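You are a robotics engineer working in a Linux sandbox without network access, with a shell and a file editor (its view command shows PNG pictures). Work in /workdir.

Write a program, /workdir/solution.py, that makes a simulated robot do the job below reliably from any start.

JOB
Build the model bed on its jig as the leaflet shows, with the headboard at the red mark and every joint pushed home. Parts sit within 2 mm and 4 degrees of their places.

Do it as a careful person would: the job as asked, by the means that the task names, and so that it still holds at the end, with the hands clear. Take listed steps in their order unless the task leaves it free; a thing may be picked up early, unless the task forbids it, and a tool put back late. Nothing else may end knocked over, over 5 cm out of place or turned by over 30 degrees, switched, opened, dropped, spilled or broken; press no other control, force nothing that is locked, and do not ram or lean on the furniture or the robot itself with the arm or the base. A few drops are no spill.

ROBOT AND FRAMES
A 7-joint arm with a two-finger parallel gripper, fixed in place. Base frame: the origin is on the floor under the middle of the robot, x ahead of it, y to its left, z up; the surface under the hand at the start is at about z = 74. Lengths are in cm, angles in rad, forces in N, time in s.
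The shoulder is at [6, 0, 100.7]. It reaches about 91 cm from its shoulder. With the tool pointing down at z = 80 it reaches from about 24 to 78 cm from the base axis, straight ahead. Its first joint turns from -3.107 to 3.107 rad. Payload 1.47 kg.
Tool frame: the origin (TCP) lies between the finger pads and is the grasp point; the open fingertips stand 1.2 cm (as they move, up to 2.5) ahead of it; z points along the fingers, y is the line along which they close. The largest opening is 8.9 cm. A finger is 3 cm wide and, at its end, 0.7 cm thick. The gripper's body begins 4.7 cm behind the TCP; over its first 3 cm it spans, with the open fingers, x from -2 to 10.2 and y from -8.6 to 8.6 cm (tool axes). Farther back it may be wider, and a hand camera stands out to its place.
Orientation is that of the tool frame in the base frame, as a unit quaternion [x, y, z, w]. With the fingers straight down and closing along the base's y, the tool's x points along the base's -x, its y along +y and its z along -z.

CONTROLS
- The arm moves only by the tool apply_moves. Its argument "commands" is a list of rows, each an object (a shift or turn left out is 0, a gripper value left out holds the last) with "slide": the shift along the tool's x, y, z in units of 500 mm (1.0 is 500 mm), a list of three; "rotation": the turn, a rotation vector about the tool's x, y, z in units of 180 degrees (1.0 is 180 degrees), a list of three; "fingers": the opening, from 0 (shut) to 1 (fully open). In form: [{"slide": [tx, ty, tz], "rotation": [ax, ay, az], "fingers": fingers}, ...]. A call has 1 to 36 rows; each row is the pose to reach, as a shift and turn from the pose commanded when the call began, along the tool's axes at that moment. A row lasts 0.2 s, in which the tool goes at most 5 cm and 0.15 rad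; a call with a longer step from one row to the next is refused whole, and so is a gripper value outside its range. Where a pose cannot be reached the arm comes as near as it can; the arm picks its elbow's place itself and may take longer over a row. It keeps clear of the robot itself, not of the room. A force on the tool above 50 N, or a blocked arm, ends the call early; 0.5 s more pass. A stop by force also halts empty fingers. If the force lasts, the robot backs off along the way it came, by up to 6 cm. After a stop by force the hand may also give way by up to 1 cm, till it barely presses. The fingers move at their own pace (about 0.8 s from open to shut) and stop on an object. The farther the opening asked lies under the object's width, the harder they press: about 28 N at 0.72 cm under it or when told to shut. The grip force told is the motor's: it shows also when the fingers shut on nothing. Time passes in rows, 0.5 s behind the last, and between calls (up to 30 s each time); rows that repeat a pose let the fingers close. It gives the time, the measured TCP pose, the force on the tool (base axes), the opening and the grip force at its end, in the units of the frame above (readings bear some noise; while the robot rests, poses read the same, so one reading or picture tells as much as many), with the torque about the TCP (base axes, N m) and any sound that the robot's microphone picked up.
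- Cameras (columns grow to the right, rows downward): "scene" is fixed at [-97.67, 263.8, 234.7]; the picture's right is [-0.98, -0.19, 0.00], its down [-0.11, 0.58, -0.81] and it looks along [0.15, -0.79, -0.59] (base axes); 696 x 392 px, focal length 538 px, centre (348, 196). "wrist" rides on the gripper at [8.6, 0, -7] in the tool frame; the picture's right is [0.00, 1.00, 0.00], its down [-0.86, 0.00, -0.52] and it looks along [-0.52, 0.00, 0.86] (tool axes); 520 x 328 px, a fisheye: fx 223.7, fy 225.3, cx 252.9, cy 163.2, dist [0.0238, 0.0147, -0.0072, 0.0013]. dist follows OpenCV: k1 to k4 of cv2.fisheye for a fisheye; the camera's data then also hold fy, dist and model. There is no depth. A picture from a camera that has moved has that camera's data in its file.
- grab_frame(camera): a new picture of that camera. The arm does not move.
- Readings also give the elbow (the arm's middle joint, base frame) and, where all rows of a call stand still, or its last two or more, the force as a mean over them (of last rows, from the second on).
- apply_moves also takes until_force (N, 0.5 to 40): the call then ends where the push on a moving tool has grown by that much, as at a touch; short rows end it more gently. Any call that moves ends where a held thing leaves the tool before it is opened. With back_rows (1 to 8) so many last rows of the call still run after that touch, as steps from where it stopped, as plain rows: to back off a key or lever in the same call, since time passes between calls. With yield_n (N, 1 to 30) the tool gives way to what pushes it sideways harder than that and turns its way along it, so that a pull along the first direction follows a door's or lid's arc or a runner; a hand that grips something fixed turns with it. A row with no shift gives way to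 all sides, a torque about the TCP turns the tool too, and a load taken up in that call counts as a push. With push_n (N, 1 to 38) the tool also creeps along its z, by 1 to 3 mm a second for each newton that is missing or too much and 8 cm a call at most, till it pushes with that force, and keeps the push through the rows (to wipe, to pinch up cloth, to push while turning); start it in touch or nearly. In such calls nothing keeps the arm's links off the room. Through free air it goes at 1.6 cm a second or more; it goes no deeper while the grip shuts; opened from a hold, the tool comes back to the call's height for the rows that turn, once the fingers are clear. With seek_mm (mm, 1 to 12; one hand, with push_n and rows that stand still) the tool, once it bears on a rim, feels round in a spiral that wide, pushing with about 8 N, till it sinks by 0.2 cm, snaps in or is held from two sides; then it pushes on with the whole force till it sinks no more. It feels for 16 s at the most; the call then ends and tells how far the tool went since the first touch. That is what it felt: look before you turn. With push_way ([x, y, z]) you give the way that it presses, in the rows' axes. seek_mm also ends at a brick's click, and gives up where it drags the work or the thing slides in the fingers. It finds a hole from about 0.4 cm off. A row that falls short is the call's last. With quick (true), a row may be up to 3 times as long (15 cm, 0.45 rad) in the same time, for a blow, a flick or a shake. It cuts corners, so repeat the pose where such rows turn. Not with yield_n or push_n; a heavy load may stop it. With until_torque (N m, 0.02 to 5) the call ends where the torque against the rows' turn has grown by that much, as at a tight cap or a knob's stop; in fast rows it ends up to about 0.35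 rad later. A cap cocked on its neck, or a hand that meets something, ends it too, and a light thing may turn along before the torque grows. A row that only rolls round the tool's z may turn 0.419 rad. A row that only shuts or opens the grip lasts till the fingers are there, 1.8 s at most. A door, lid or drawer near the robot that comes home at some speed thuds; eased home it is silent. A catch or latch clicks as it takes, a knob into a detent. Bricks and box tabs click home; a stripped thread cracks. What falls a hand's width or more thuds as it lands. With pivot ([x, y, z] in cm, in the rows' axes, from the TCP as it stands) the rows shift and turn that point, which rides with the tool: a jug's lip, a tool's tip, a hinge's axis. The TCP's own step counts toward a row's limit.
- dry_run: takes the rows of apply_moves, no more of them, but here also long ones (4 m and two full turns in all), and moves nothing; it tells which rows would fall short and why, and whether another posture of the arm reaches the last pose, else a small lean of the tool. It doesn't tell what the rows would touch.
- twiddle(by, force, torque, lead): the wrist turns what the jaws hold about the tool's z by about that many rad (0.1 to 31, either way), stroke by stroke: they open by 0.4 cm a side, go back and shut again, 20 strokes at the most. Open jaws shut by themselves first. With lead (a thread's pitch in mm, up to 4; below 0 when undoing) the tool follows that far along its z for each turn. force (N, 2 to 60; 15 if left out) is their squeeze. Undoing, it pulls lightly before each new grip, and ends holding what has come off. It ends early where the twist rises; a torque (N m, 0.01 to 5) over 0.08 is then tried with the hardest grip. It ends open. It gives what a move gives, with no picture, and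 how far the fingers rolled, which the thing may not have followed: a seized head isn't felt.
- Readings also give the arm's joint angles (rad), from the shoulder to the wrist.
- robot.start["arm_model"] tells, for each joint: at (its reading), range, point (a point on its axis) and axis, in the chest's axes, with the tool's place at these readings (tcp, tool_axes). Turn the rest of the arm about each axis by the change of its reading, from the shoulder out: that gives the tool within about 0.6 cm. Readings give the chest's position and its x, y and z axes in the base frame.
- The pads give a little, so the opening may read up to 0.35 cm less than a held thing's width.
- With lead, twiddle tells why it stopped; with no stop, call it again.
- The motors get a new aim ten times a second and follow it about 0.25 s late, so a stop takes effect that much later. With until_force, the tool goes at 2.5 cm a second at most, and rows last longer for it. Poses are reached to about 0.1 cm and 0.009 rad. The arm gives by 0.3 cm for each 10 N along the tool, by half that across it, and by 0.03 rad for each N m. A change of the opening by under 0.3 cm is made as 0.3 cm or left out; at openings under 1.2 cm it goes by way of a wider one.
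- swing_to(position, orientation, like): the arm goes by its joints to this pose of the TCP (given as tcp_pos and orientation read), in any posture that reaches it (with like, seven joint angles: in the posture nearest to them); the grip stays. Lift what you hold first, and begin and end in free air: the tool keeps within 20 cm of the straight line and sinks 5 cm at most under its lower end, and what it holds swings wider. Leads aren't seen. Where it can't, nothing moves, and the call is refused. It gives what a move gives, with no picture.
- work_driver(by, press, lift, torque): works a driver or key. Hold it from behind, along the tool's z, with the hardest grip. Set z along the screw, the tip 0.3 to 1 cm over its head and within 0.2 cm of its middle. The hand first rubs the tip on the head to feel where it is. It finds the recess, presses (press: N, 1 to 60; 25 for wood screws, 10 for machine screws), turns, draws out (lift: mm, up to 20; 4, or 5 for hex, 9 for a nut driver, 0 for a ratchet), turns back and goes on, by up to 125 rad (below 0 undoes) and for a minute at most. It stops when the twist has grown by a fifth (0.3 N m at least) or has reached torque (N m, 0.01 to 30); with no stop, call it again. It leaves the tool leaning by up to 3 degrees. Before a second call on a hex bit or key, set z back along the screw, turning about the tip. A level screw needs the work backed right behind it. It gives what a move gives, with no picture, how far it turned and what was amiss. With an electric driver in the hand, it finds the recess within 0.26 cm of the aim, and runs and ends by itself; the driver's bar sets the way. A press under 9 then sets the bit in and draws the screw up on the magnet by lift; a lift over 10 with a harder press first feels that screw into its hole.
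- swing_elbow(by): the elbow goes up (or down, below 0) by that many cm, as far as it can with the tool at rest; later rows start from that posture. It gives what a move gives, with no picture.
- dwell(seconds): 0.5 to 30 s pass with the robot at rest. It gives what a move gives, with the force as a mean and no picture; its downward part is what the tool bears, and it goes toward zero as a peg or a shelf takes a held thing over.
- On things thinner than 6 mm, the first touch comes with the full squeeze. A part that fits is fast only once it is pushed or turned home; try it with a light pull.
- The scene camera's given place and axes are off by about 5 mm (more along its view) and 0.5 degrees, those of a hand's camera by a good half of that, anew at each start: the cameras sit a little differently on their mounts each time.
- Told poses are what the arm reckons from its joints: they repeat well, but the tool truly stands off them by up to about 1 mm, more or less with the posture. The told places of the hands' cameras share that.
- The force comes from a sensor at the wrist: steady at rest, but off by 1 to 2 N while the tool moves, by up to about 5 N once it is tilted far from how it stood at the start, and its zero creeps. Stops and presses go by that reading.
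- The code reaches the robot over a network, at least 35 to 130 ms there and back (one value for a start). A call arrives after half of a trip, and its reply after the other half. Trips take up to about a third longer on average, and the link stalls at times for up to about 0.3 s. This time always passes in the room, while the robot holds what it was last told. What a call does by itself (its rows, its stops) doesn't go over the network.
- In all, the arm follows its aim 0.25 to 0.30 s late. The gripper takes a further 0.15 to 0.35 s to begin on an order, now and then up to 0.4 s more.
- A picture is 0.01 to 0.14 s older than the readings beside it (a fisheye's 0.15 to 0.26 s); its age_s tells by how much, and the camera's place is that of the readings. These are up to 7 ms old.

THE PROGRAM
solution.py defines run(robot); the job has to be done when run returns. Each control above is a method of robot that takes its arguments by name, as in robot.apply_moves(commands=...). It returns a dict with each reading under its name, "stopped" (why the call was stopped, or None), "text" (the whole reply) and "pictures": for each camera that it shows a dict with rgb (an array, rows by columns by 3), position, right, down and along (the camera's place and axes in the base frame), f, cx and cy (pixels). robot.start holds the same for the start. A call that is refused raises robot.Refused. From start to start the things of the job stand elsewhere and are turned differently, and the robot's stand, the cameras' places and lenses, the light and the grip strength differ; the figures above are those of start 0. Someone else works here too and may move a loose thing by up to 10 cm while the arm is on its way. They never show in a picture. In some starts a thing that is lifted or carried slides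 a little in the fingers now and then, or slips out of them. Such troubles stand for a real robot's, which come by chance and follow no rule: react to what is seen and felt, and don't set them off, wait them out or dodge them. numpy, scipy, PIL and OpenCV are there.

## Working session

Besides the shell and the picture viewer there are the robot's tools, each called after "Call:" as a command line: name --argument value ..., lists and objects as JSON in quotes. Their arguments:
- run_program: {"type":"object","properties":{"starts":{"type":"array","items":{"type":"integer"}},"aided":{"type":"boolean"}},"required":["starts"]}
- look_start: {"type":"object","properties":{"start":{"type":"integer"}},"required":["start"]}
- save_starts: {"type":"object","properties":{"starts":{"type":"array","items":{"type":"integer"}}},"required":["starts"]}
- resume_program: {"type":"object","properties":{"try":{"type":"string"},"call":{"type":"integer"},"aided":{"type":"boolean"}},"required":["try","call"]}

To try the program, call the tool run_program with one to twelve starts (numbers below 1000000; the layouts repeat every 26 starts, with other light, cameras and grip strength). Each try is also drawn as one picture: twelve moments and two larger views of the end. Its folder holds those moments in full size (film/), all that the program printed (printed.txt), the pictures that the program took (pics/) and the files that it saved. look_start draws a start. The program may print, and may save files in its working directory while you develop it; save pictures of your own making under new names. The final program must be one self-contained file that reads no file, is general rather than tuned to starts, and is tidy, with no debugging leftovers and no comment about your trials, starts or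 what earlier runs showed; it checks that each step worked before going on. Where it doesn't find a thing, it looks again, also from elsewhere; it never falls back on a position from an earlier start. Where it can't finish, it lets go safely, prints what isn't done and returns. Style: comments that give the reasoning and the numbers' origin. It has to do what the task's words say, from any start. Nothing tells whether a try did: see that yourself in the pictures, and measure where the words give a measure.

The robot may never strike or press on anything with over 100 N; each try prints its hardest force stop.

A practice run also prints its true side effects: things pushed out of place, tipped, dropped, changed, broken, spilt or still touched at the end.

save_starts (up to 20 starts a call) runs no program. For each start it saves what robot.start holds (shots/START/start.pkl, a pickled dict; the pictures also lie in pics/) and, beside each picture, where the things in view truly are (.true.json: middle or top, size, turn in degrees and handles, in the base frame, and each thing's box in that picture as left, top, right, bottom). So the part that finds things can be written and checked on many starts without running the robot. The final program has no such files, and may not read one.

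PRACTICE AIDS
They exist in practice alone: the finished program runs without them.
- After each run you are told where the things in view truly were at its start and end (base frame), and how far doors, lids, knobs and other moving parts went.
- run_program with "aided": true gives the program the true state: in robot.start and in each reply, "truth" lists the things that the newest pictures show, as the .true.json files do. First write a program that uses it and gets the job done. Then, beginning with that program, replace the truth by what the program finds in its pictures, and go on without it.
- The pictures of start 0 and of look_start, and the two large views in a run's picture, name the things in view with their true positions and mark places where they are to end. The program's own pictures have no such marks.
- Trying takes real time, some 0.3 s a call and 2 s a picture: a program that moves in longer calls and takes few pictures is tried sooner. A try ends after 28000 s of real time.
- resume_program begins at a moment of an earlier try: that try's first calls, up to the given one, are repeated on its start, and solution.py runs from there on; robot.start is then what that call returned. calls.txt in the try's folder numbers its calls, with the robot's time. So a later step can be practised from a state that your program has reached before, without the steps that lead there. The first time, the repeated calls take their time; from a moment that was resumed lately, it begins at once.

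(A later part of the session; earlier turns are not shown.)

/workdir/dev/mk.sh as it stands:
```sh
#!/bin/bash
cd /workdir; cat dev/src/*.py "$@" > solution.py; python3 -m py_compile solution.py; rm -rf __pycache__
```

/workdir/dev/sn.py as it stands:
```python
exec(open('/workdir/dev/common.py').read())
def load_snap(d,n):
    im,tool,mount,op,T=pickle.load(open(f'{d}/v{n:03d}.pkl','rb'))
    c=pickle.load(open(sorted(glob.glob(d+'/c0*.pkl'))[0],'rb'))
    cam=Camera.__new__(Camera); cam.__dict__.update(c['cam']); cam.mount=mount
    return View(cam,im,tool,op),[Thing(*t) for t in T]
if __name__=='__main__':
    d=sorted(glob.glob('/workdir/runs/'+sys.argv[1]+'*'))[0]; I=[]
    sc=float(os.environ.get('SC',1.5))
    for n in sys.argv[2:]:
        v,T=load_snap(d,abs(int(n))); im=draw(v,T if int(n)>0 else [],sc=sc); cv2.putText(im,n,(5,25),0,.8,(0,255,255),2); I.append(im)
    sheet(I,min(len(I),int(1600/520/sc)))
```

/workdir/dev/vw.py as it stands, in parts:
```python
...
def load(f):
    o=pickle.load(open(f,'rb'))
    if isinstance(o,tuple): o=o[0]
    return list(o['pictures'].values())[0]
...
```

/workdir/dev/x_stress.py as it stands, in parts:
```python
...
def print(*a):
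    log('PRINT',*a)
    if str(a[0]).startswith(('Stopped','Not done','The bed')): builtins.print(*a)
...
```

```bash
cd /workdir && grep -B34 -A4 "UNSEATED" runs/031_start91/log.txt | cut -c1-200 | grep -v "checkpoint"; echo ......; sed -n '/^cap/,$p' runs/031_start91/log.txt | cut -c1-170 | grep -v "checkpoint\|measure\|free" | head -70
```

```text
   edge [ 57.171 -33.152  74.745] beam [ 56.115 -34.236  73.436] 0.61 ev 569/904 8/35 True [] -1.40
   edge [ 50.633 -18.482  85.125] beam [ 53.291 -10.836  91.459] 0.38 ev 88/225 2/9 True [] 10.43
   edge [65.077 -0.306 78.401] beam [59.585 -2.515 76.119] 0.44 ev 310/680 16/55 True ['jig', 'leg', 'side rail', 'foot rail'] -3.54
   edge [58.731 -3.776 75.389] beam [59.637 -2.19  75.383] 0.43 ev 285/641 13/44 True ['jig', 'leg', 'side rail'] -4.83
   edge [53.948 15.068 83.6  ] beam [53.707 14.538 85.022] 0.35 ev 122/341 8/25 False ['leg'] -3.89
   edge [70.48   5.397 77.63 ] beam [70.38   8.071 72.105] 0.41 ev 64/150 11/30 True ['jig'] -12.80
   edge [61.636 23.77  77.043] beam [59.318 24.23  75.619] 0.68 ev 322/464 6/18 True ['jig', 'leg', 'leg'] -5.95
   edge [51.967 19.562 76.287] beam [50.7   12.468 74.783] 0.44 ev 61/137 3/7 True ['jig', 'leg'] -8.09
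  FOUND in space beam [59.266 -3.617 78.683] [ 0.341  0.173 -0.924]
  measure foot rail 5 [ 0.006 -0.018  0.051] 0.007 ev 472/655 57/81
 find again [58.649 -0.325 83.334] []
centre beam 354.9
  see beam True ev 139/145 11/13
   [v45 call 192]
 pick beam cost 2.3 tilt 0.27 roll 0.17 moved [-0.006  0.003  0.002] None w 1.2 28.4 [-0.008 -0.019 -0.03 ]
  free [-0.073  0.101 -0.004] gain 3.8 True
   [v46 call 196]
  hand [ 0.009  0.042  0.012  0.001 -0.001  0.002] work [ 0.028 -0.044 -0.011] ev 40/46 4/4
  free [-1.399  0.784  0.013] gain 15.3 False
  SLID
   [v47 call 198]
  hand [-1.399 -0.04   0.784  0.002  0.012  0.004] work [ 0.031 -0.012  0.034] ev 34/49 4/4
  align 1 [-0.002 -0.02  -0.033 -0.003  0.003 -0.001]
  lower None [ 0.076 -0.081 -0.747 -0.006 -0.011 -0.001] [ 0.1 -0.3  3.7]
   [v48 call 203]
  measure beam 1 [-0.004  0.01  -0.002] 0.008 ev 80/142 2/4
   [v49 call 205]
   [v50 call 207]
   [v51 call 209]
   [v52 call 211]
   [v53 call 213]
  measure beam 5 [0.045 0.484 0.061] 0.040 ev 466/973 6/15
  UNSEATED centre beam
  FOUND flat beam 75.8 False [69.396 11.344 76.483] [ 0. -0.  1.] ev 253/435 3/6 False
   edge [59.484 13.885 79.76 ] beam [58.904 14.038 79.023] 0.83 ev 772/920 29/44 True [] -0.22
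   edge [60.201  8.026 76.357] beam [60.393 11.028 75.259] 0.56 ev 187/325 5/15 True ['jig'] -6.20
   edge [60.149  7.869 76.47 ] beam [59.653  9.006 75.875] 0.44 ev 292/625 8/50 True ['jig'] -6.54
......
cap 840.2
  see cap True ev 123/144 19/24
   [v117 call 437]
 pick cap cost 1.2 tilt 0.30 roll -0.00 moved [-0.056 -0.094  0.002] None w 3.39 28.0 [0.003 0.056 0.033]
   [v118 call 441]
  hand [ 0.002 -0.018 -0.002 -0.     0.     0.   ] work [-0.    -0.02   0.018] ev 60/65 0/0
  SLID
   [v119 call 443]
  hand [ 0.372 -0.007  0.365 -0.001 -0.004  0.001] work [ 0.065 -0.047 -0.028] ev 59/69 0/0
  align 2 [ 0.009  0.04   0.094 -0.002  0.004 -0.003]
  lower stopped in row 5:  [-0.054  0.011  0.622 -0.002  0.002 -0.003] [-0.6  0.8  2.8]
  EASE wiggle [-0.064 -0.003  0.612 -0.     0.002 -0.004] [-0.5  0.7  7.2] 864.0 None
  lower stopped in row 4:  [-0.113  0.051  0.648 -0.002  0.008 -0.003] [-0.7  1.1  3.4]
  EASE feel_round [-0.066 -0.102  0.616 -0.005  0.006 -0.021] [-0.1  0.5  9.6] 882.8 None
  lower stopped in row 4:  [-0.099 -0.15   0.61  -0.001  0.01  -0.01 ] [-0.9  1.8  3.5]
   [v120 call 453]
  hand [-0.005  0.002  0.004 -0.002 -0.002  0.002] work [ 0.037 -0.019  0.019] ev 51/68 0/0
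  align 2 [ 0.061  0.017  0.048  0.001 -0.002  0.006]
  lower stopped in row 5:  [ 0.019 -0.069  0.547 -0.001  0.008  0.006] [-0.2  1.4  3. ]
  EASE wiggle [-0.021 -0.052  0.527 -0.005  0.008  0.006] [-0.2  1.9  7.9] 895.0 None
  lower stopped in row 4:  [-0.061 -0.105  0.587 -0.003  0.008  0.006] [-0.6  1.5  3.4]
  EASE feel_round [-0.177 -0.135  0.529 -0.008  0.01  -0.009] [-1.2  1.3  9.6] 913.7 None
  lower stopped in row 4:  [-0.167 -0.047  0.559 -0.008  0.01   0.003] [-0.5  1.6  3.9]
   [v121 call 463]
  hand [-0.002 -0.001  0.002 -0.001 -0.001  0.001] work [ 0.03  -0.031 -0.02 ] ev 51/68 0/0
  align 1 [ 0.025 -0.003  0.007  0.001  0.001  0.001]
  lower stopped in row 5:  [-0.084 -0.073  0.613  0.001  0.007  0.003] [-0.4  1.6  3. ]
  EASE wiggle [-0.14  -0.085  0.584 -0.003  0.009 -0.   ] [-0.7  1.4  7.8] 923.8 None
  lower stopped in row 4:  [-0.157 -0.089  0.611 -0.001  0.005  0.002] [-0.9  1.1  3.5]
  EASE feel_round [-0.108 -0.153  0.567 -0.006  0.011  0.01 ] [-0.2  1.3  9.4] 942.5 None
  lower stopped in row 4:  [-0.164 -0.123  0.562 -0.004  0.007 -0.004] [-0.6  1.3  3.7]
   [v122 call 471]
  hand [-0.008 -0.005  0.006 -0.    -0.002  0.   ] work [0.061 0.004 0.   ] ev 53/68 0/0
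  align 1 [-0.014  0.018  0.022  0.006 -0.007 -0.002]
  lower stopped in row 6:  [-0.027  0.001  0.581 -0.001  0.003  0.001] [-0.4  1.3  3.3]
  EASE wiggle [-0.08  -0.052  0.525  0.001  0.007  0.001] [-0.4  1.3  6.8] 952.7 None
  lower stopped in row 4:  [-0.123 -0.039  0.543 -0.001  0.005  0.001] [-0.6  1.5  3.6]
  EASE feel_round [-0.143 -0.047  0.533 -0.002  0.005 -0.003] [-0.3  1.5  9.3] 971.5 None
  lower stopped in row 4:  [-0.173 -0.054  0.573  0.003  0.005 -0.01 ] [-0.6  1.6  3.7]
 TROUBLE the part does not go in
cap 974.3
   [v123 call 480]
  hand [-0.011  0.004  0.009 -0.001 -0.002  0.   ] work [-0.053 -0.041  0.02 ] ev 54/69 0/0
  lower stopped in row 5:  [-0.06  -0.095 -0.076 -0.004  0.005  0.   ] [-0.8  1.2  2.5]
cap 984.1
   [v124 call 486]
   [v125 call 488]
   [v126 call 490]
   [v127 call 492]
   [v128 call 494]
 find again [58.9   24.052 88.777] []
cap 998.4
  see cap True ev 114/141 22/24
   [v129 call 496]
 pick cap cost 0.2 tilt 0.00 roll -0.00 moved [ 0.044  0.055 -0.003] None w 3.39 27.7 [0.002 0.003 0.067]
   [v130 call 500]
  hand [ 0.008  0.033 -0.003 -0.     0.     0.001] work [0.025 0.003 0.069] ev 65/74 11/12
   [v131 call 502]
  hand [ 0.021  0.005 -0.015  0.001  0.002 -0.001] work [ 0.001 -0.035  0.04 ] ev 68/75 7/12
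  align 2 [ 0.02   0.014  0.012  0.007 -0.005 -0.003]
  lower stopped in row 8:  [-0.026 -0.011 -0.077  0.005  0.001 -0.003] [0.2 0.5 1.8]
   [v132 call 509]
last look 1026.4
   [v133 call 511]
   [v134 call 513]
   [v135 call 515]
   [v136 call 517]
   [v137 call 519]
```

```bash
cd /workdir && sed -i 's/^SEED=2; FIRST=0; CHANCE=.*/SEED=3; FIRST=0; CHANCE={None:0.55,"side rail":0.8,"leg":0.1,"slat":0.12,"post":0.15}/' dev/x_stress.py && tail -1 dev/x_stress.py && dev/mk.sh dev/dbg.py dev/x_stress.py && rm -rf dev/src_038 && cp -r dev/src dev/src_038; sync
```

```text
SEED=3; FIRST=0; CHANCE={None:0.55,"side rail":0.8,"leg":0.1,"slat":0.12,"post":0.15}
```

Call:
run_program --starts '[97,54,10,17,5,91]' --aided true

```text
start 97: the program ran to its end; ended at 1243 s after 491 calls; force stops 1, the hardest at 83 N; side effects: none; picture: runs/038_start97/film.png
truly, at the start (base frame, cm): model leg middle [34.8, 38.0, 76.8], turned 141.0 degrees; model leg middle [59.4, 29.5, 76.8], turned 8.0 degrees; model leg middle [32.6, -26.8, 76.8], turned -127.0 degrees; model leg middle [32.9, -16.5, 76.8], turned -127.0 degrees; long side rail middle [32.2, 13.5, 75.3], turned 89.0 degrees; long side rail middle [36.9, 3.6, 75.3], turned -85.0 degrees; foot rail middle [57.3, -5.8, 75.3], turned 2.0 degrees; notched head rail middle [51.5, 33.7, 75.3], turned 0.0 degrees; centre beam middle [53.7, -10.6, 74.7], turned 1.0 degrees; model slat middle [55.9, -15.5, 74.5], turned 6.0 degrees; model slat middle [56.2, -21.0, 74.5], turned -1.0 degrees; model slat middle [54.3, -24.4, 74.5], turned 1.0 degrees; model slat middle [68.7, -28.9, 74.5], turned 180.0 degrees; model slat middle [53.4, 55.8, 74.5], turned -170.0 degrees; forked post middle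 [34.9, 49.0, 75.0], turned 8.0 degrees; forked post middle [39.8, -24.4, 75.0], turned -14.0 degrees
truly, at the end (base frame, cm): model leg middle [62.3, 1.0, 77.8], turned 90.0 degrees; model leg middle [45.3, 1.0, 77.8], turned -90.0 degrees; model leg middle [62.3, 24.0, 77.8], turned -90.0 degrees; model leg middle [45.3, 24.0, 77.8], turned 89.0 degrees; long side rail middle [29.9, 1.7, 75.1], turned -178.0 degrees; long side rail middle [62.3, 12.6, 79.3], turned 90.0 degrees; foot rail middle [57.5, -5.9, 75.3], turned 2.0 degrees; notched head rail middle [51.5, 33.7, 75.3], turned 0.0 degrees; centre beam middle [53.7, -10.6, 74.7], turned 1.0 degrees; model slat middle [55.9, -15.5, 74.5], turned 6.0 degrees; model slat middle [56.2, -21.0, 74.5], turned -1.0 degrees; model slat middle [54.3, -24.4, 74.5], turned 1.0 degrees; model slat middle [68.7, -28.9, 74.5], turned 180.0 degrees; model slat middle [53.4, 55.8, 74.5], turned -170.0 degrees; forked post middle [34.9, 49.0, 75.0], turned 8.0 degrees; forked post middle [40.9, -25.2, 75.0], turned -5.0 degrees
Stopped: dev watchdog

start 54: the program ran to its end; ended at 1188 s after 600 calls; force stops 0; side effects: none; picture: runs/038_start54/film.png
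truly, at the start (base frame, cm): model leg middle [44.2, 35.5, 76.8], turned -72.0 degrees; model leg middle [40.6, 42.5, 76.8], turned -61.0 degrees; model leg middle [42.6, -19.9, 76.8], turned -158.0 degrees; model leg middle [47.2, -8.7, 76.8], turned 154.0 degrees; long side rail middle [41.2, 9.7, 75.3], turned -97.0 degrees; long side rail middle [48.8, 21.8, 75.3], turned 91.0 degrees; foot rail middle [62.8, -6.6, 75.3], turned -3.0 degrees; notched head rail middle [65.3, 31.4, 75.3], turned -179.0 degrees; centre beam middle [65.3, -10.6, 74.7], turned 3.0 degrees; model slat middle [67.0, -14.5, 74.5], turned -1.0 degrees; model slat middle [73.4, -20.2, 74.5], turned -5.0 degrees; model slat middle [66.3, -25.3, 74.5], turned -1.0 degrees; model slat middle [67.5, -29.9, 74.5], turned 6.0 degrees; model slat middle [70.1, 55.9, 74.5], turned 2.0 degrees; forked post middle [48.6, 46.6, 75.0], turned 14.0 degrees; forked post middle [50.3, -20.0, 75.0], turned -18.0 degrees
truly, at the end (base frame, cm): model leg middle [55.3, 24.1, 77.8], turned -90.0 degrees; model leg middle [72.3, 24.1, 77.8], turned -90.0 degrees; model leg middle [55.3, 1.1, 77.8], turned -90.0 degrees; model leg middle [72.3, 1.1, 77.8], turned -180.0 degrees; long side rail middle [55.4, 12.6, 79.3], turned -90.0 degrees; long side rail middle [72.4, 12.6, 79.3], turned 90.0 degrees; foot rail middle [63.9, 1.1, 79.3], turned 0.0 degrees; notched head rail middle [63.9, 24.1, 79.3], turned 180.0 degrees; centre beam middle [63.9, 12.6, 79.3], turned -90.0 degrees; model slat middle [63.8, 4.9, 80.5], turned 0.0 degrees; model slat middle [63.9, 16.4, 80.5], turned 0.0 degrees; model slat middle [63.9, 8.8, 80.5], turned 0.0 degrees; model slat middle [63.9, 12.6, 80.5], turned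 0.0 degrees; model slat middle [63.9, 20.2, 80.5], turned 0.0 degrees; forked post middle [69.4, 24.1, 83.8], turned -90.0 degrees; forked post middle [58.4, 24.1, 83.8], turned -90.0 degrees
The bed is built.

start 10: the program ran to its end; ended at 1635 s after 689 calls; force stops 0; side effects: bed post1 is still touched; picture: runs/038_start10/film.png
truly, at the start (base frame, cm): model leg middle [36.7, 44.6, 76.8], turned 121.0 degrees; model leg middle [32.9, 60.0, 76.8], turned -117.0 degrees; model leg middle [30.6, -6.1, 76.8], turned 98.0 degrees; model leg middle [30.5, -11.3, 76.8], turned -99.0 degrees; long side rail middle [33.1, 17.1, 75.3], turned 93.0 degrees; long side rail middle [40.0, 11.8, 75.3], turned -90.0 degrees; foot rail middle [61.2, -1.9, 75.3], turned -3.0 degrees; notched head rail middle [48.2, 36.0, 75.3], turned 179.0 degrees; centre beam middle [46.2, -6.2, 74.7], turned 0.0 degrees; model slat middle [57.4, -10.8, 74.5], turned -5.0 degrees; model slat middle [56.6, -15.5, 74.5], turned -2.0 degrees; model slat middle [55.4, -19.4, 74.5], turned 0.0 degrees; model slat middle [50.4, -27.7, 74.5], turned 42.0 degrees; model slat middle [54.8, 60.0, 74.5], turned 0.0 degrees; forked post middle [41.0, 56.4, 75.0], turned 3.0 degrees; forked post middle [37.5, -14.6, 75.0], turned 4.0 degrees
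truly, at the end (base frame, cm): model leg middle [62.3, 29.1, 77.8], turned 90.0 degrees; model leg middle [62.3, 6.1, 77.8], turned 180.0 degrees; model leg middle [45.3, 6.1, 77.8], turned 180.0 degrees; model leg middle [45.3, 29.1, 77.8], turned -90.0 degrees; long side rail middle [62.4, 17.6, 79.3], turned 90.0 degrees; long side rail middle [45.4, 17.6, 79.3], turned -90.0 degrees; foot rail middle [53.9, 6.1, 79.3], turned 0.0 degrees; notched head rail middle [53.9, 29.0, 79.3], turned -180.0 degrees; model slat middle [53.9, 10.0, 80.5], turned 0.0 degrees; model slat middle [53.9, 13.8, 80.5], turned 0.0 degrees; model slat middle [53.9, 21.4, 80.5], turned 0.0 degrees; model slat middle [53.9, 17.6, 80.5], turned 0.0 degrees; model slat middle [53.8, 25.2, 80.5], turned 0.0 degrees; forked post middle [41.7, -10.4, 82.1], turned 179.0 degrees; forked post middle [59.3, 29.0, 83.8], turned 90.0 degrees; cherry plank middle [54.9, 40.0, 75.2], turned 1.0 degrees
Stopped: dev watchdog

start 17: the program ran to its end; ended at 1530 s after 716 calls; force stops 0; side effects: none; picture: runs/038_start17/film.png
truly, at the start (base frame, cm): model leg middle [41.2, 36.5, 76.8], turned -57.0 degrees; model leg middle [36.9, 44.5, 76.8], turned -97.0 degrees; model leg middle [46.6, -2.2, 76.8], turned 6.0 degrees; model leg middle [42.3, -9.1, 76.8], turned -156.0 degrees; long side rail middle [37.1, 9.9, 75.3], turned 85.0 degrees; long side rail middle [43.9, 18.4, 75.3], turned -85.0 degrees; foot rail middle [47.2, -24.9, 75.3], turned 88.0 degrees; notched head rail middle [58.1, 37.3, 75.3], turned -180.0 degrees; centre beam middle [64.9, -3.3, 74.7], turned 0.0 degrees; model slat middle [60.8, -10.3, 74.5], turned -7.0 degrees; model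 slat middle [60.7, -15.3, 74.5], turned -2.0 degrees; model slat middle [60.9, -19.0, 74.5], turned -1.0 degrees; model slat middle [70.3, -23.2, 74.5], turned 3.0 degrees; model slat middle [56.4, 60.2, 74.5], turned 3.0 degrees; forked post middle [39.1, 56.3, 75.0], turned 25.0 degrees; forked post middle [39.2, -19.5, 75.0], turned -16.0 degrees
truly, at the end (base frame, cm): model leg middle [67.3, 6.0, 77.8], turned -90.0 degrees; model leg middle [50.3, 29.0, 77.8], turned -90.0 degrees; model leg middle [50.3, 6.0, 77.8], turned 90.0 degrees; model leg middle [67.3, 29.0, 77.8], turned 180.0 degrees; long side rail middle [50.3, 17.5, 79.3], turned -90.0 degrees; long side rail middle [67.3, 17.5, 79.3], turned 90.0 degrees; foot rail middle [58.7, 6.0, 79.3], turned 0.0 degrees; notched head rail middle [58.8, 29.0, 79.3], turned -180.0 degrees; centre beam middle [58.8, 17.5, 79.3], turned 90.0 degrees; model slat middle [58.8, 9.9, 80.5], turned 0.0 degrees; model slat middle [58.8, 13.7, 80.5], turned 0.0 degrees; model slat middle [58.8, 17.5, 80.5], turned 0.0 degrees; model slat middle [58.8, 21.3, 80.5], turned 0.0 degrees; model slat middle [58.8, 25.1, 80.5], turned 0.0 degrees; forked post middle [64.3, 29.0, 83.8], turned -90.0 degrees; forked post middle [53.3, 29.0, 83.8], turned -90.0 degrees
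Stopped: dev watchdog

start 5: the program ran to its end; ended at 834 s after 329 calls; force stops 0; side effects: bed side1 on the floor; picture: runs/038_start5/film.png
truly, at the start (base frame, cm): model leg middle [52.3, 29.1, 76.8], turned -99.0 degrees; model leg middle [46.3, 36.9, 76.8], turned 98.0 degrees; model leg middle [52.6, -16.1, 76.8], turned -115.0 degrees; model leg middle [46.1, -10.0, 76.8], turned 45.0 degrees; long side rail middle [46.5, 10.2, 75.3], turned -90.0 degrees; long side rail middle [53.6, 5.8, 75.3], turned -92.0 degrees; foot rail middle [70.1, -9.9, 75.3], turned 2.0 degrees; notched head rail middle [68.0, 26.2, 75.3], turned -179.0 degrees; centre beam middle [68.6, -14.7, 74.7], turned 4.0 degrees; model slat middle [75.9, -20.0, 74.5], turned 5.0 degrees; model slat middle [67.9, -24.2, 74.5], turned 2.0 degrees; model slat middle [79.3, -32.6, 74.5], turned -90.0 degrees; model slat middle [64.1, -35.0, 74.5], turned 2.0 degrees; model slat middle [71.8, 51.1, 74.5], turned 9.0 degrees; forked post middle [50.0, 47.0, 75.0], turned -3.0 degrees; forked post middle [52.3, -25.3, 75.0], turned 34.0 degrees
truly, at the end (base frame, cm): model leg middle [60.3, -4.0, 77.8], turned -90.0 degrees; model leg middle [77.3, 19.1, 77.8], turned 90.0 degrees; model leg middle [77.3, -3.9, 77.8], turned -90.0 degrees; model leg middle [60.3, 19.1, 77.8], turned -180.0 degrees; long side rail middle [12.3, 29.9, 0.6], turned -13.0 degrees; long side rail middle [77.3, 7.6, 79.3], turned 90.0 degrees; foot rail middle [70.1, -9.9, 75.3], turned 2.0 degrees; notched head rail middle [68.0, 26.2, 75.3], turned -179.0 degrees; centre beam middle [68.6, -14.7, 74.7], turned 4.0 degrees; model slat middle [75.9, -20.0, 74.5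], turned 5.0 degrees; model slat middle [67.9, -24.2, 74.5], turned 2.0 degrees; model slat middle [79.3, -32.6, 74.5], turned -90.0 degrees; model slat middle [64.1, -35.0, 74.5], turned 2.0 degrees; model slat middle [48.8, 27.6, 74.5], turned 90.0 degrees; forked post middle [50.0, 47.0, 75.0], turned -3.0 degrees; forked post middle [52.3, -25.3, 75.0], turned 34.0 degrees
Stopped: dev watchdog

start 91: the program ran to its end; ended at 1513 s after 701 calls; force stops 0; side effects: none; picture: runs/038_start91/film.png
truly, at the start (base frame, cm): model leg middle [37.1, 46.3, 76.8], turned 148.0 degrees; model leg middle [38.6, 33.0, 76.8], turned 159.0 degrees; model leg middle [44.1, -14.1, 76.8], turned 0.0 degrees; model leg middle [37.9, -23.6, 76.8], turned 14.0 degrees; long side rail middle [37.2, 12.1, 75.3], turned 82.0 degrees; long side rail middle [43.9, 16.0, 75.3], turned -90.0 degrees; foot rail middle [57.4, -5.8, 75.3], turned -4.0 degrees; notched head rail middle [58.6, 30.8, 75.3], turned -179.0 degrees; centre beam middle [59.5, -10.3, 74.7], turned 2.0 degrees; model slat middle [62.5, -14.4, 74.5], turned -2.0 degrees; model slat middle [61.2, -19.0, 74.5], turned -3.0 degrees; model slat middle [59.6, -23.0, 74.5], turned 1.0 degrees; model slat middle [60.5, -27.8, 74.5], turned 1.0 degrees; model slat middle [56.5, 56.7, 74.5], turned 2.0 degrees; forked post middle [43.1, 50.7, 75.0], turned -6.0 degrees; forked post middle [43.0, -23.9, 75.0], turned 0.0 degrees
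truly, at the end (base frame, cm): model leg middle [67.3, 1.0, 77.8], turned 90.0 degrees; model leg middle [50.3, 1.0, 77.8], turned 90.0 degrees; model leg middle [67.3, 24.0, 77.8], turned 0.0 degrees; model leg middle [50.3, 24.0, 77.8], turned 90.0 degrees; long side rail middle [67.4, 12.5, 79.3], turned 90.0 degrees; long side rail middle [50.3, 12.5, 79.3], turned -90.0 degrees; foot rail middle [58.8, 1.0, 79.3], turned 0.0 degrees; notched head rail middle [58.9, 24.0, 79.3], turned -180.0 degrees; centre beam middle [58.9, 12.5, 79.3], turned 90.0 degrees; model slat middle [58.9, 4.9, 80.5], turned 0.0 degrees; model slat middle [58.9, 8.7, 80.5], turned 0.0 degrees; model slat middle [58.9, 12.5, 80.5], turned 0.0 degrees; model slat middle [58.8, 16.3, 80.5], turned 0.0 degrees; model slat middle [58.9, 20.1, 80.5], turned 0.0 degrees; forked post middle [53.4, 24.0, 83.8], turned -90.0 degrees; forked post middle [64.4, 24.0, 83.8], turned 90.0 degrees
The bed is built.
```

```bash
cd /workdir; sync; cat dev/ev.sh; for s in 97 5; do echo == $s; dev/ev.sh 038_start$s | cut -c1-190; done
```

```text
#!/bin/bash
# short list of events of a run: ev.sh 026 [lines]
for d in /workdir/runs/$1*; do echo "== $d"; grep -E "DROP|TROUBLE|UNSEAT|FOUND|KEPT|TRAVEL|drag|SLID" $d/log.txt | grep -v -E "slipped out|False$" | sed -E 's/forced drop/F/; s/ ev .*//; s/ +/ /g; s/([0-9]\.[0-9])[0-9]+/\1/g' | cut -c1-110 | uniq -c | sed -E 's/^ +1 //' | head -${2:-30}; done
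== 97
== /workdir/runs/038_start97
 DROP leg stopped in row 9: the held thing left the tool; the commanded pose is now the measured one 0.0 [49.0
 FOUND flat leg 73.7 False [44.7 -5.4 75.3] [-1. 0. 0.]
 DROP side rail F 2.6 [45.9 11.4 85.4] 566.7
 FOUND flat side rail 73.7 False [39.7 13.5 74.3] [ 0. -1. -0.]
 FOUND flat cherry plank 73.7 True [73.8 28.5 74.8] [-0.0 -0.0 1. ]
 DROP side rail F 2.6 [43.7 5.9 86.3] 654.1
 FOUND flat side rail 75.5 True [44.2 8.4 76.9] [0.0 0.0 1. ]
 UNSEATED right side rail
 TROUBLE the part has to be put in again
 DROP side rail F 2.6 [35.5 -5.8 94.2 ] 856.8
 TRAVEL stopped in row 7: the force on the tool passed its limit at 83 N (the readings are from after the stop
 TROUBLE stopped on the way: stopped in row 7: the force on the tool passed its limit at 83 N (the readings ar
 FOUND flat side rail 73.7 False [ 32.8 -22.7 74.3] [-0. 1. 0.]
 FOUND flat post 73.7 False [ 40.9 -25.3 74.7 ] [ 1. -0. -0.]
 SLID
 TROUBLE the part has slid in the fingers
 DROP side rail stopped in row 15: the held thing left the tool; the commanded pose is now the measured one 0.
 TROUBLE no side rail was found
== 5
== /workdir/runs/038_start5
 DROP leg F 4.7 [60.5 3.6 82.8] 105.4
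 FOUND in space leg [55.5 2.7 76.7] [ 0.9 0.4 -0.0 ]
      2  SLID
 DROP side rail F 2.6 [57.2 9.8 85.8] 301.1
 FOUND flat side rail 74.0 True [62.0 55.9 74.7] [0. 0.9 0.1]
 TROUBLE a part is not where it was
 TROUBLE no side rail was found
 FOUND flat side rail 74.0 True [61.9 55.2 75.3] [ 0.0 -0.3 0.9]
 TROUBLE a part is not where it was
== /workdir/runs/038_start54
 DROP leg F 4.7 [48.4 22.2 83.3 ] 134.5
 FOUND flat leg 73.9 False [40.1 26.7 75.5] [ 1. -0. -0.]
 SLID
 DROP side rail F 2.6 [64.4 14.0 82.6] 249.3
 FOUND in space side rail [61.0 17.2 77.4] [ 0.0 -0.0 1. ]
 DROP beam F 2.7 [66.0 1.3 85.4 ] 410.1
 FOUND in space beam [64.9 -4.5 78.5] [ 0.3 0.1 -0.9]
 DROP beam F 2.7 [65.9 1.8 86.6] 469.3
 FOUND in space beam [66.1 -4.0 78.8 ] [ 0.3 -0.9 0.1]
 DROP post F 3.9 [54.2 3.7 93.3] 767.5
 FOUND flat post 73.9 False [41.8 0.3 75.1] [-0. 1. -0.]
 SLID
 DROP cherry plank F 2.7 [63.6 28.9 93.6] 935.5
 FOUND flat cherry plank 73.9 False [64.5 31.4 75.1] [ 0. -0. 1.]
 DROP dark plank F 2.7 [63.9 26. 94.5] 997.1
 FOUND flat dark plank 73.9 False [64.9 29.5 75.1] [-0. 0. 1.]
 drag dark plank [-7.7 2.0 0. ] stopped in row 6: th [ 0.0 -0.0 0.0]
 DROP cap F 4.9 [65.0 43.0 79.0] 1119.6
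 FOUND flat cap 73.9 False [66.5 47.9 74.6] [-0. -0. 1.]
```

```bash
cd /workdir && grep -n -B22 -A12 "TRAVEL" runs/038_start97/log.txt | cut -c1-260 | grep -v "edge \["; grep -n -B16 -A3 "held thing left" runs/038_start97/log.txt | tail -22 | cut -c1-220; echo; grep -n -B12 -A3 "DROP side" runs/038_start5/log.txt | cut -c1-200
```

```text
304-  see side rail True ev 161/188 29/32
305-   [v85 call 360]
306- pick side rail cost 8.3 tilt 0.60 roll 0.00 moved [-0.044 -0.02  -0.001] None w 2.6 22.6 [-0.044 -0.076  0.038]
307-  free [ 0.064  0.121 -0.009] gain 5.5 True
308-   [v86 call 364]
309-  hand [-0.018 -0.033  0.007  0.001 -0.002 -0.   ] work [-0.094 -0.08  -0.033] ev 74/93 0/0
310-  free [ 0.085 -0.08  -0.013] gain 0.5 True
311-   [v87 call 367]
312-  hand [ 0.003  0.003 -0.001 -0.002 -0.001  0.001] work [-0.149  0.105 -0.003] ev 88/93 0/0
313-  lower stopped in row 4:  [-0.154  0.001 -0.021  0.002  0.002  0.001] [-1.3  1.  -0.7]
314-  see side rail True ev 115/124 27/32
315-   [v88 call 373]
316- pick side rail cost 3.9 tilt 0.82 roll 0.00 moved [-0.06  -0.155 -0.004] None w 1.2 22.9 [ 0.025 -0.013  0.023]
317-  free [-0.005 -0.025  0.   ] gain -0.8 True
318-   [v89 call 378]
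319-  hand [-0.06   0.052 -0.01  -0.001 -0.     0.   ] work [-0.197 -0.047  0.044] ev 121/130 25/35
320-  FORCED row 2 of 29
321-  DROP side rail forced drop 2.64 [35.53 -5.87 94.2 ] 856.8
322- TROUBLE a part slipped out of the fingers
323-PRINT left side rail: a part slipped out of the fingers
324-left side rail 858.2
325-   <checkpoint step call 380>
326:  TRAVEL stopped in row 7: the force on the tool passed its limit at 83 N (the readings are from after the stop); the commanded pose is now the measured one [35.25 -9.15 97.87] [-0.143 -0.325 -0.098  2.3   -0.093  1.449 -0.225]
327- TROUBLE stopped on the way: stopped in row 7: the force on the tool passed its limit at 83 N (the readings are from after the stop); the commanded pose is now the measured one
328-PRINT left side rail: stopped on the way: stopped in row 7: the force on the tool passed its limit at 83 N (the readings are from after the stop); the commanded pose is now the measured one
329-left side rail 863.2
330-   <checkpoint step call 382>
331-   [v90 call 384]
332-   [v91 call 386]
333-   [v92 call 388]
334-   [v93 call 390]
335-   [v94 call 392]
336-  DOUBT post [ 39.787 -24.534  74.663] ev 227/841 24/134 22.649744358292384
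337-  FOUND flat side rail 73.7 False [ 32.801 -22.702  74.306] [-0.  1.  0.] ev 1061/1326 317/377 True
338-  FOUND flat post 73.7 False [ 40.937 -25.345  74.71 ] [ 1. -0. -0.] ev 795/987 123/150 True
17-right foot leg 222.0
--
355-PRINT left side rail: the part has slid in the fingers
356-left side rail 926.5
357-   <checkpoint step call 402>
358-  free [-0.068  0.083  0.006] gain 1.2 True
359-   [v98 call 405]
360-  hand [-0.007 -0.008 -0.001 -0.     0.001  0.   ] work [-0.001  0.137  0.109] ev 105/130 35/43
361-  lower stopped in row 4:  [0.017 0.124 0.008 0.001 0.002 0.   ] [-0.9  1.2 -0.4]
362-left side rail 944.4
363-   <checkpoint step call 409>
364-  SWING [35.86  3.56 83.94] [35.92   3.813 83.746] [ 1.045 -1.213 -1.614  2.704 -0.592  0.918 -1.429]
365-  see side rail True ev 145/180 40/49
366-   [v99 call 413]
367- pick side rail cost 7.3 tilt 0.75 roll 0.00 moved [ 0.227 -0.032  0.001] None w 2.6 23.5 [0.077 0.015 0.046]
368-  free [-0.081  0.114  0.008] gain 4.7 True
369-   [v100 call 417]
370-  hand [-0.009  0.09   0.008  0.002 -0.    -0.001] work [-0.112 -0.049 -0.012] ev 96/129 35/45
371:  DROP side rail stopped in row 15: the held thing left the tool; the commanded pose is now the measured one 0.0 [35.83 -0.39 96.22] 975.9
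372- TROUBLE a part slipped out of the fingers
373-PRINT left side rail: a part slipped out of the fingers
374-left side rail 977.3

128-   [v38 call 153]
129-   [v39 call 155]
130-  measure leg 5 [-0.015  0.008  0.011] 0.009 ev 363/477 173/214
131-right side rail 285.9
132-   <checkpoint step call 155>
133-  see side rail True ev 187/218 46/51
134-   [v40 call 157]
135- pick side rail cost 2.7 tilt 0.15 roll 0.00 moved [-0.027  0.034 -0.001] None w 1.18 28.1 [-0.008 -0.002 -0.036]
136-  free [-0.005  0.004 -0.002] gain 2.5 True
137-   [v41 call 161]
138-  hand [-0.02   0.016  0.002  0.002 -0.003 -0.   ] work [ 0.058  0.01  -0.   ] ev 89/104 24/34
139-  FORCED row 7 of 22
140:  DROP side rail forced drop 2.63 [57.24  9.88 85.89] 301.1
141- TROUBLE a part slipped out of the fingers
142-PRINT right side rail: a part slipped out of the fingers
143-right side rail 302.5
```

```bash
cd /workdir && python3 - <<'EOF'
import pickle,glob
for n in range(41,52):
    try: T=pickle.load(open(f'runs/038_start5/t{n:03d}.pkl','rb'))
    except: continue
    print(n,[(t['centre'],t['yaw'],t.get('tilt')) for t in T if 'side' in t['name']])
EOF
SC=1 python3 dev/sn.py 038_start5 41 42 43 44 45 46; sed -n 143,175p runs/038_start5/log.txt | cut -c1-170 | grep -v "edge \["
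```

```text
41 [([46.5, 10.2, 75.3], -90.0, 0), ([53.7, 5.3, 75.3], -93.0, 0)]
42 [([52.9, 10.6, 77.1], -160.0, 95), ([53.7, 5.3, 75.3], -93.0, 0)]
43 [([52.9, 10.6, 77.1], -160.0, 95), ([53.7, 5.3, 75.3], -93.0, 0)]
44 [([52.9, 10.6, 77.1], -160.0, 95), ([53.7, 5.3, 75.3], -93.0, 0)]
45 [([52.9, 10.6, 77.1], -160.0, 95), ([53.7, 5.3, 75.3], -93.0, 0)]
46 [([52.9, 10.6, 77.1], -160.0, 95), ([53.7, 5.3, 75.3], -93.0, 0)]
47 [([52.9, 10.6, 77.1], -160.0, 95), ([53.7, 5.3, 75.3], -93.0, 0)]
48 [([52.9, 10.6, 77.1], -160.0, 95), ([53.7, 5.3, 75.3], -93.0, 0)]
49 [([52.9, 10.6, 77.1], -160.0, 95), ([53.7, 5.3, 75.3], -93.0, 0)]
50 [([52.9, 10.6, 77.1], -160.0, 95), ([53.7, 5.3, 75.3], -93.0, 0)]
51 [([52.9, 10.6, 77.1], -160.0, 95), ([53.7, 5.3, 75.3], -93.0, 0)]
right side rail 302.5
   <checkpoint step call 163>
   [v42 call 165]
   [v43 call 167]
   [v44 call 169]
   [v45 call 171]
   [v46 call 173]
  measure leg 5 [ 0.013 -0.003  0.042] 0.004 ev 341/476 155/186
  measure leg 5 [-0.015 -0.021 -0.017] 0.009 ev 419/568 183/229
  measure leg 3 [ 0.041  0.045 -0.004] 0.010 ev 192/241 79/90
  measure leg 3 [ 0.101 -0.062 -0.078] 0.013 ev 184/229 105/122
 find again [55.694  9.039 83.946] ['side rail']
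   [v47 call 175]
   [v48 call 177]
   [v49 call 179]
   [v50 call 181]
   [v51 call 183]
   [v52 call 185]
  FOUND flat side rail 74.0 True [62.003 55.912 74.799] [0.    0.994 0.109] ev 511/777 39/107 True
  measure leg 5 [0.012 0.01  0.018] 0.010 ev 278/413 234/289
  measure leg 5 [-0.001 -0.02  -0.038] 0.008 ev 303/404 245/308
```

View /workdir/dev/a.png

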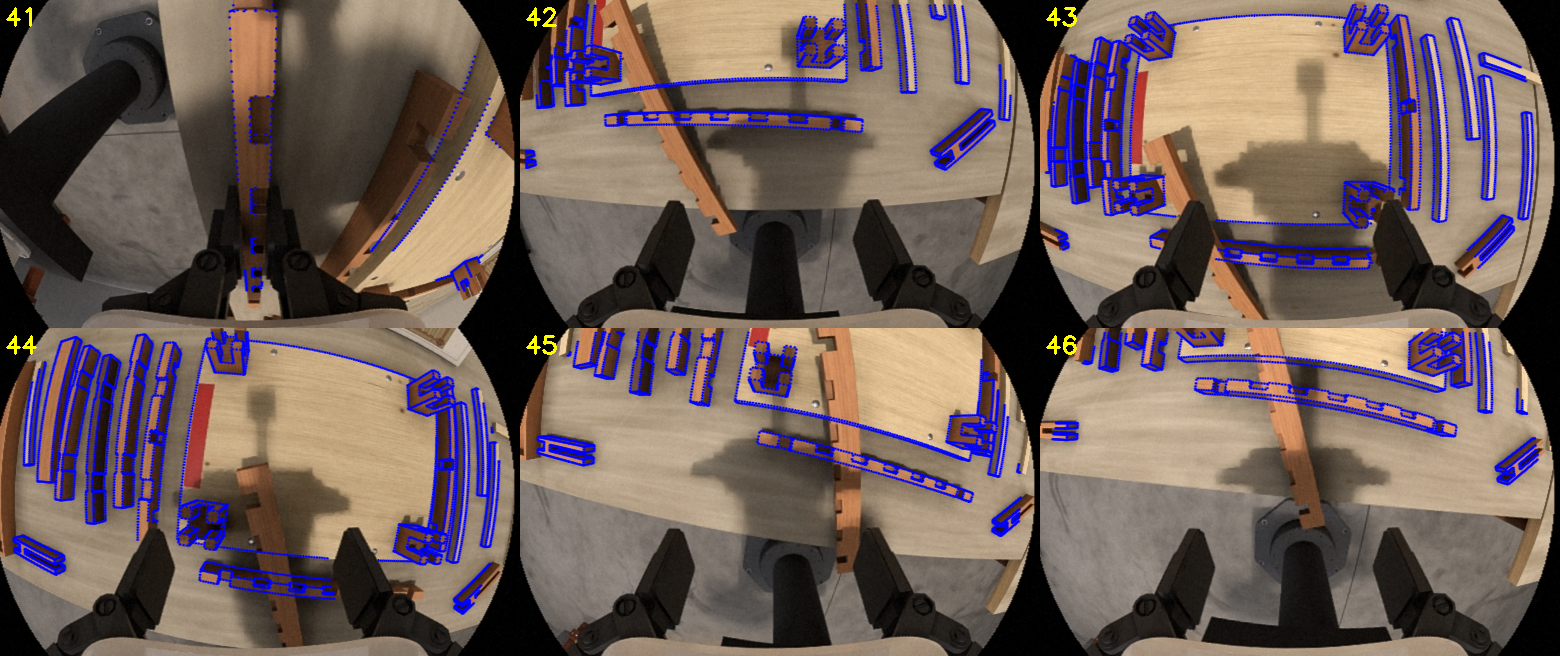

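```bash
cd /workdir && cat dev/src/37_space.py; cat dev/t_fc.py; sed -n 143,156p runs/038_start5/log.txt | cut -c1-170
```

```text
# ----------------------------------------------------------------------------------------------
# Finding a fallen part that leans on others: its long edges are located in space first
# ----------------------------------------------------------------------------------------------

class Sketch:
    """The straight edges in a view that no known thing accounts for. They are found in the view
    redrawn as by a pinhole camera that looks straight down, where straight lines stay straight."""

    FOCAL, HALF = 220, 330      # pixels; as sharp as the fisheye, and 56 degrees to each side

    def __init__(self, view, scene):
        self.eye = view.pose[:3, 3]
        pixels = view.pixels(self.eye + self.rays(np.indices((2 * self.HALF,) * 2).T))
        known = np.uint8(~view.shows(pixels))
        known[self.index(self.cells(np.vstack([sightings(view, thing, scene)[0] for thing in scene])))] = 1
        known = cv2.dilate(known, np.ones((5, 5)))
        # Red tells the woods' faces apart, blue tells cherry from the bench.
        image = np.uint8(70 * np.log(view.colours(pixels) / 8 + 1))
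        found = [cv2.createLineSegmentDetector().detect(image[..., channel].copy())[0] for channel in (0, 2)]
        ends = np.vstack([np.zeros((0, 2, 2))] + [some.reshape(-1, 2, 2) for some in found if some is not None])
        fresh = known[self.index(np.linspace(ends[:, 0], ends[:, 1], 12))].mean(0) < 0.7
        ends = ends[fresh & (np.linalg.norm(ends[:, 1] - ends[:, 0], axis=1) > 16)]
        self.ends = self.rays(ends)
        self.lines = cv2.polylines(np.zeros_like(known), list(np.int32(np.round(ends))), False, 1, 2)

    def rays(self, cells):
        return np.insert((cells - self.HALF) / self.FOCAL, 2, -1, axis=-1)

    def cells(self, points):
        sight = points - self.eye
        return self.HALF + self.FOCAL * sight[..., :2] / np.maximum(-sight[..., 2:], 0.1)

    def index(self, cells):
        return tuple(np.moveaxis(np.round(cells).astype(int).clip(0, 2 * self.HALF - 1), -1, 0)[::-1])


def long_edges(views, scene, room, longest, count):
    """The longest unexplained edges above the free bench that most views agree on, each as a
    frame at its middle with x along it. Any two edges from two views define one."""
    sketches, lines = [Sketch(view, scene) for view in views], []
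    for one, two in itertools.permutations(sketches, 2):
        if np.linalg.norm(one.eye - two.eye) > 30:
            continue
        planes = np.cross(two.ends[:, 0], two.ends[:, 1])
        depths = (planes @ (two.eye - one.eye))[:, None, None] / (np.einsum("mk,nek->mne", planes, one.ends) + 1e-9)
        ends = (one.eye + depths[..., None] * one.ends).reshape(-1, 2, 3)
        lines.append(ends[(np.abs(ends[..., 2] - room.bench - 9.7) < 10).all(1)])
    lines = np.vstack(lines)
    middles, lengths = lines.mean(1), np.linalg.norm(lines[:, 1] - lines[:, 0], axis=1)
    samples = np.linspace(lines[:, 0], lines[:, 1], 12)
    agreeing = sum(sketch.lines[sketch.index(sketch.cells(samples))].mean(0) for sketch in sketches)
    scores = (agreeing - 2.2) * np.sqrt(lengths) * (lengths < longest + 0.5) * (middles[:, 2] > room.bench + 0.4)
    # An edge that runs along the surface of something is that of a shadow.
    for thing in scene:
        scores *= thing.distance(samples[::5]).mean(0) > 0.4
    scores *= room.read(cv2.dilate(room.clutter, np.ones((21, 21))), middles) <= room.bench
    for _ in range(count):
        if not (scores > 0).any():
            return
        best = scores.argmax()
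        along = unit(lines[best, 1] - lines[best, 0])
        yield frame(Rotation.align_vectors([along], [(1, 0, 0)])[0].as_matrix(), middles[best])
        scores[np.linalg.norm(np.cross(lines - middles[best], along), axis=2).max(1) < 0.6] = 0


ANY_WAY = (0.4, 0.4, 0.4, 0.1, 0.1, 0.1)    # the give of a part that may lean


def flips(thing):
    """The thing turned over and end for end: its block stays, its pockets change sides."""
    shape = thing.shape
    for attitude in shape.attitudes[1:]:
        if (shape.extent(attitude) == shape.size).all():
            yield Thing(thing.kind, thing.pose @ shift(*shape.centre) @ attitude)


def along_edge(views, kind, edge, scene):
    """The best pose of a part that has this long edge: first its roll round it, then its place along it."""
    shape = SHAPES[kind]

    def worth(thing):
        return merit(views, thing, scene + [thing])

    blocks = {tuple(shape.extent(attitude)): attitude for attitude in shape.attitudes
              if shape.extent(attitude)[0] > shape.size.max() / 2}
    guesses = []
    for attitude, roll in itertools.product(blocks.values(), np.arange(16) * np.pi / 8):
        guesses.append(Thing(kind, edge @ turn(x=roll) @ shift(0, *shape.extent(attitude)[1:] / 2) @ attitude))
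        fit(views, [Body(guesses[-1:], (0.01, 0.1, 0.1, 0.3, 0.02, 0.02), edge)], guesses[-1:], (5, 3, 2))
    slides = [shift(*(by * edge[:3, 0])) for by in np.arange(-shape.size.max() / 2, shape.size.max() / 2, 0.7)]
    guesses = [max((Thing(kind, slide @ guess.pose) for slide in slides), key=worth)
               for guess in sorted(guesses, key=worth)[-2:]]
    guesses += [flip for guess in guesses for flip in flips(guess)]
    for guess in guesses:
        refine(views, guess, scene + [guess], ANY_WAY)
    return max(guesses, key=worth)


def search_space(views, wanted, scene, room, bare):
    """Find the wanted kinds of part however they lie, as long as they rest on something."""
    guesses, found = [], []
    heights = cv2.dilate(room.heights(scene), np.ones((5, 5)))
    for edge in long_edges(views, scene, room, max(SHAPES[kind].size.max() for kind in wanted), 12):
        if any(guess.distance(edge[:3, 3]) < 0.5 for _, guess in guesses):
            continue
        around = [thing for thing in scene if thing.distance(edge[:3, 3]) < 25]
        for kind in sorted(set(wanted)):
            near = nearest_views(views, Thing(kind, edge), 6)
            guess = along_edge(near, kind, edge, around)
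            points = carry(guess.pose, guess.shape.points)
            met, expected = (count.sum() for count in evidence(near, guess, around + [guess]))  #D
            log("   edge", edge[:3, 3], kind, guess.centre, f"{met / (expected + 1):.2f}", evs(near, guess, around + [guess]), right_wood(near, guess, around, bare), [t.kind for t in around if overlap(guess, t)], f"{room.headroom(heights, points):.2f}")  #D
            if (plain_to_see(near, guess, around + [guess]) and right_wood(near, guess, around, bare)
                    and points[:, 2].min() > room.bench - 0.4 and room.headroom(heights, points) < 0.4
                    and not any(overlap(guess, other) for other in around)):
                guesses.append((merit(near, guess, around + [guess]), guess))
    for _, guess in sorted(guesses, key=lambda guess: -guess[0]):
        if (sum(thing.kind == guess.kind for thing in found) < wanted.count(guess.kind)
                and not any(overlap(guess, other) for other in found)):
            found.append(guess)
    return found


right side rail 302.5
   <checkpoint step call 163>
   [v42 call 165]
   [v43 call 167]
   [v44 call 169]
   [v45 call 171]
   [v46 call 173]
   edge [50.247  8.199 77.104] side rail [52.915 10.557 77.179] 0.77 ev 914/1185 208/267 True [] -0.75
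   edge [ 43.18  -11.016  74.41 ] side rail [ 42.13  -14.087  73.445] 0.49 ev 412/758 40/168 False [] -2.02
   edge [49.885  8.095 75.643] side rail [52.916 10.557 77.179] 0.77 ev 913/1184 208/267 True [] -0.75
   edge [43.248 20.847 74.608] side rail [41.944 22.899 73.107] 0.54 ev 434/770 4/34 False [] -2.38
   edge [50.022  8.331 76.711] side rail [52.921 10.56  77.183] 0.77 ev 910/1186 209/267 True [] -0.75
   edge [49.802  7.998 76.305] side rail [53.599 10.758 76.484] 0.44 ev 442/978 40/122 True ['jig', 'side rail'] -0.84
   edge [48.507  7.385 74.401] side rail [40.394  4.196 73.265] 0.39 ev 296/752 58/146 False [] -5.45cat: dev/t_fc.py: No such file or directory
```

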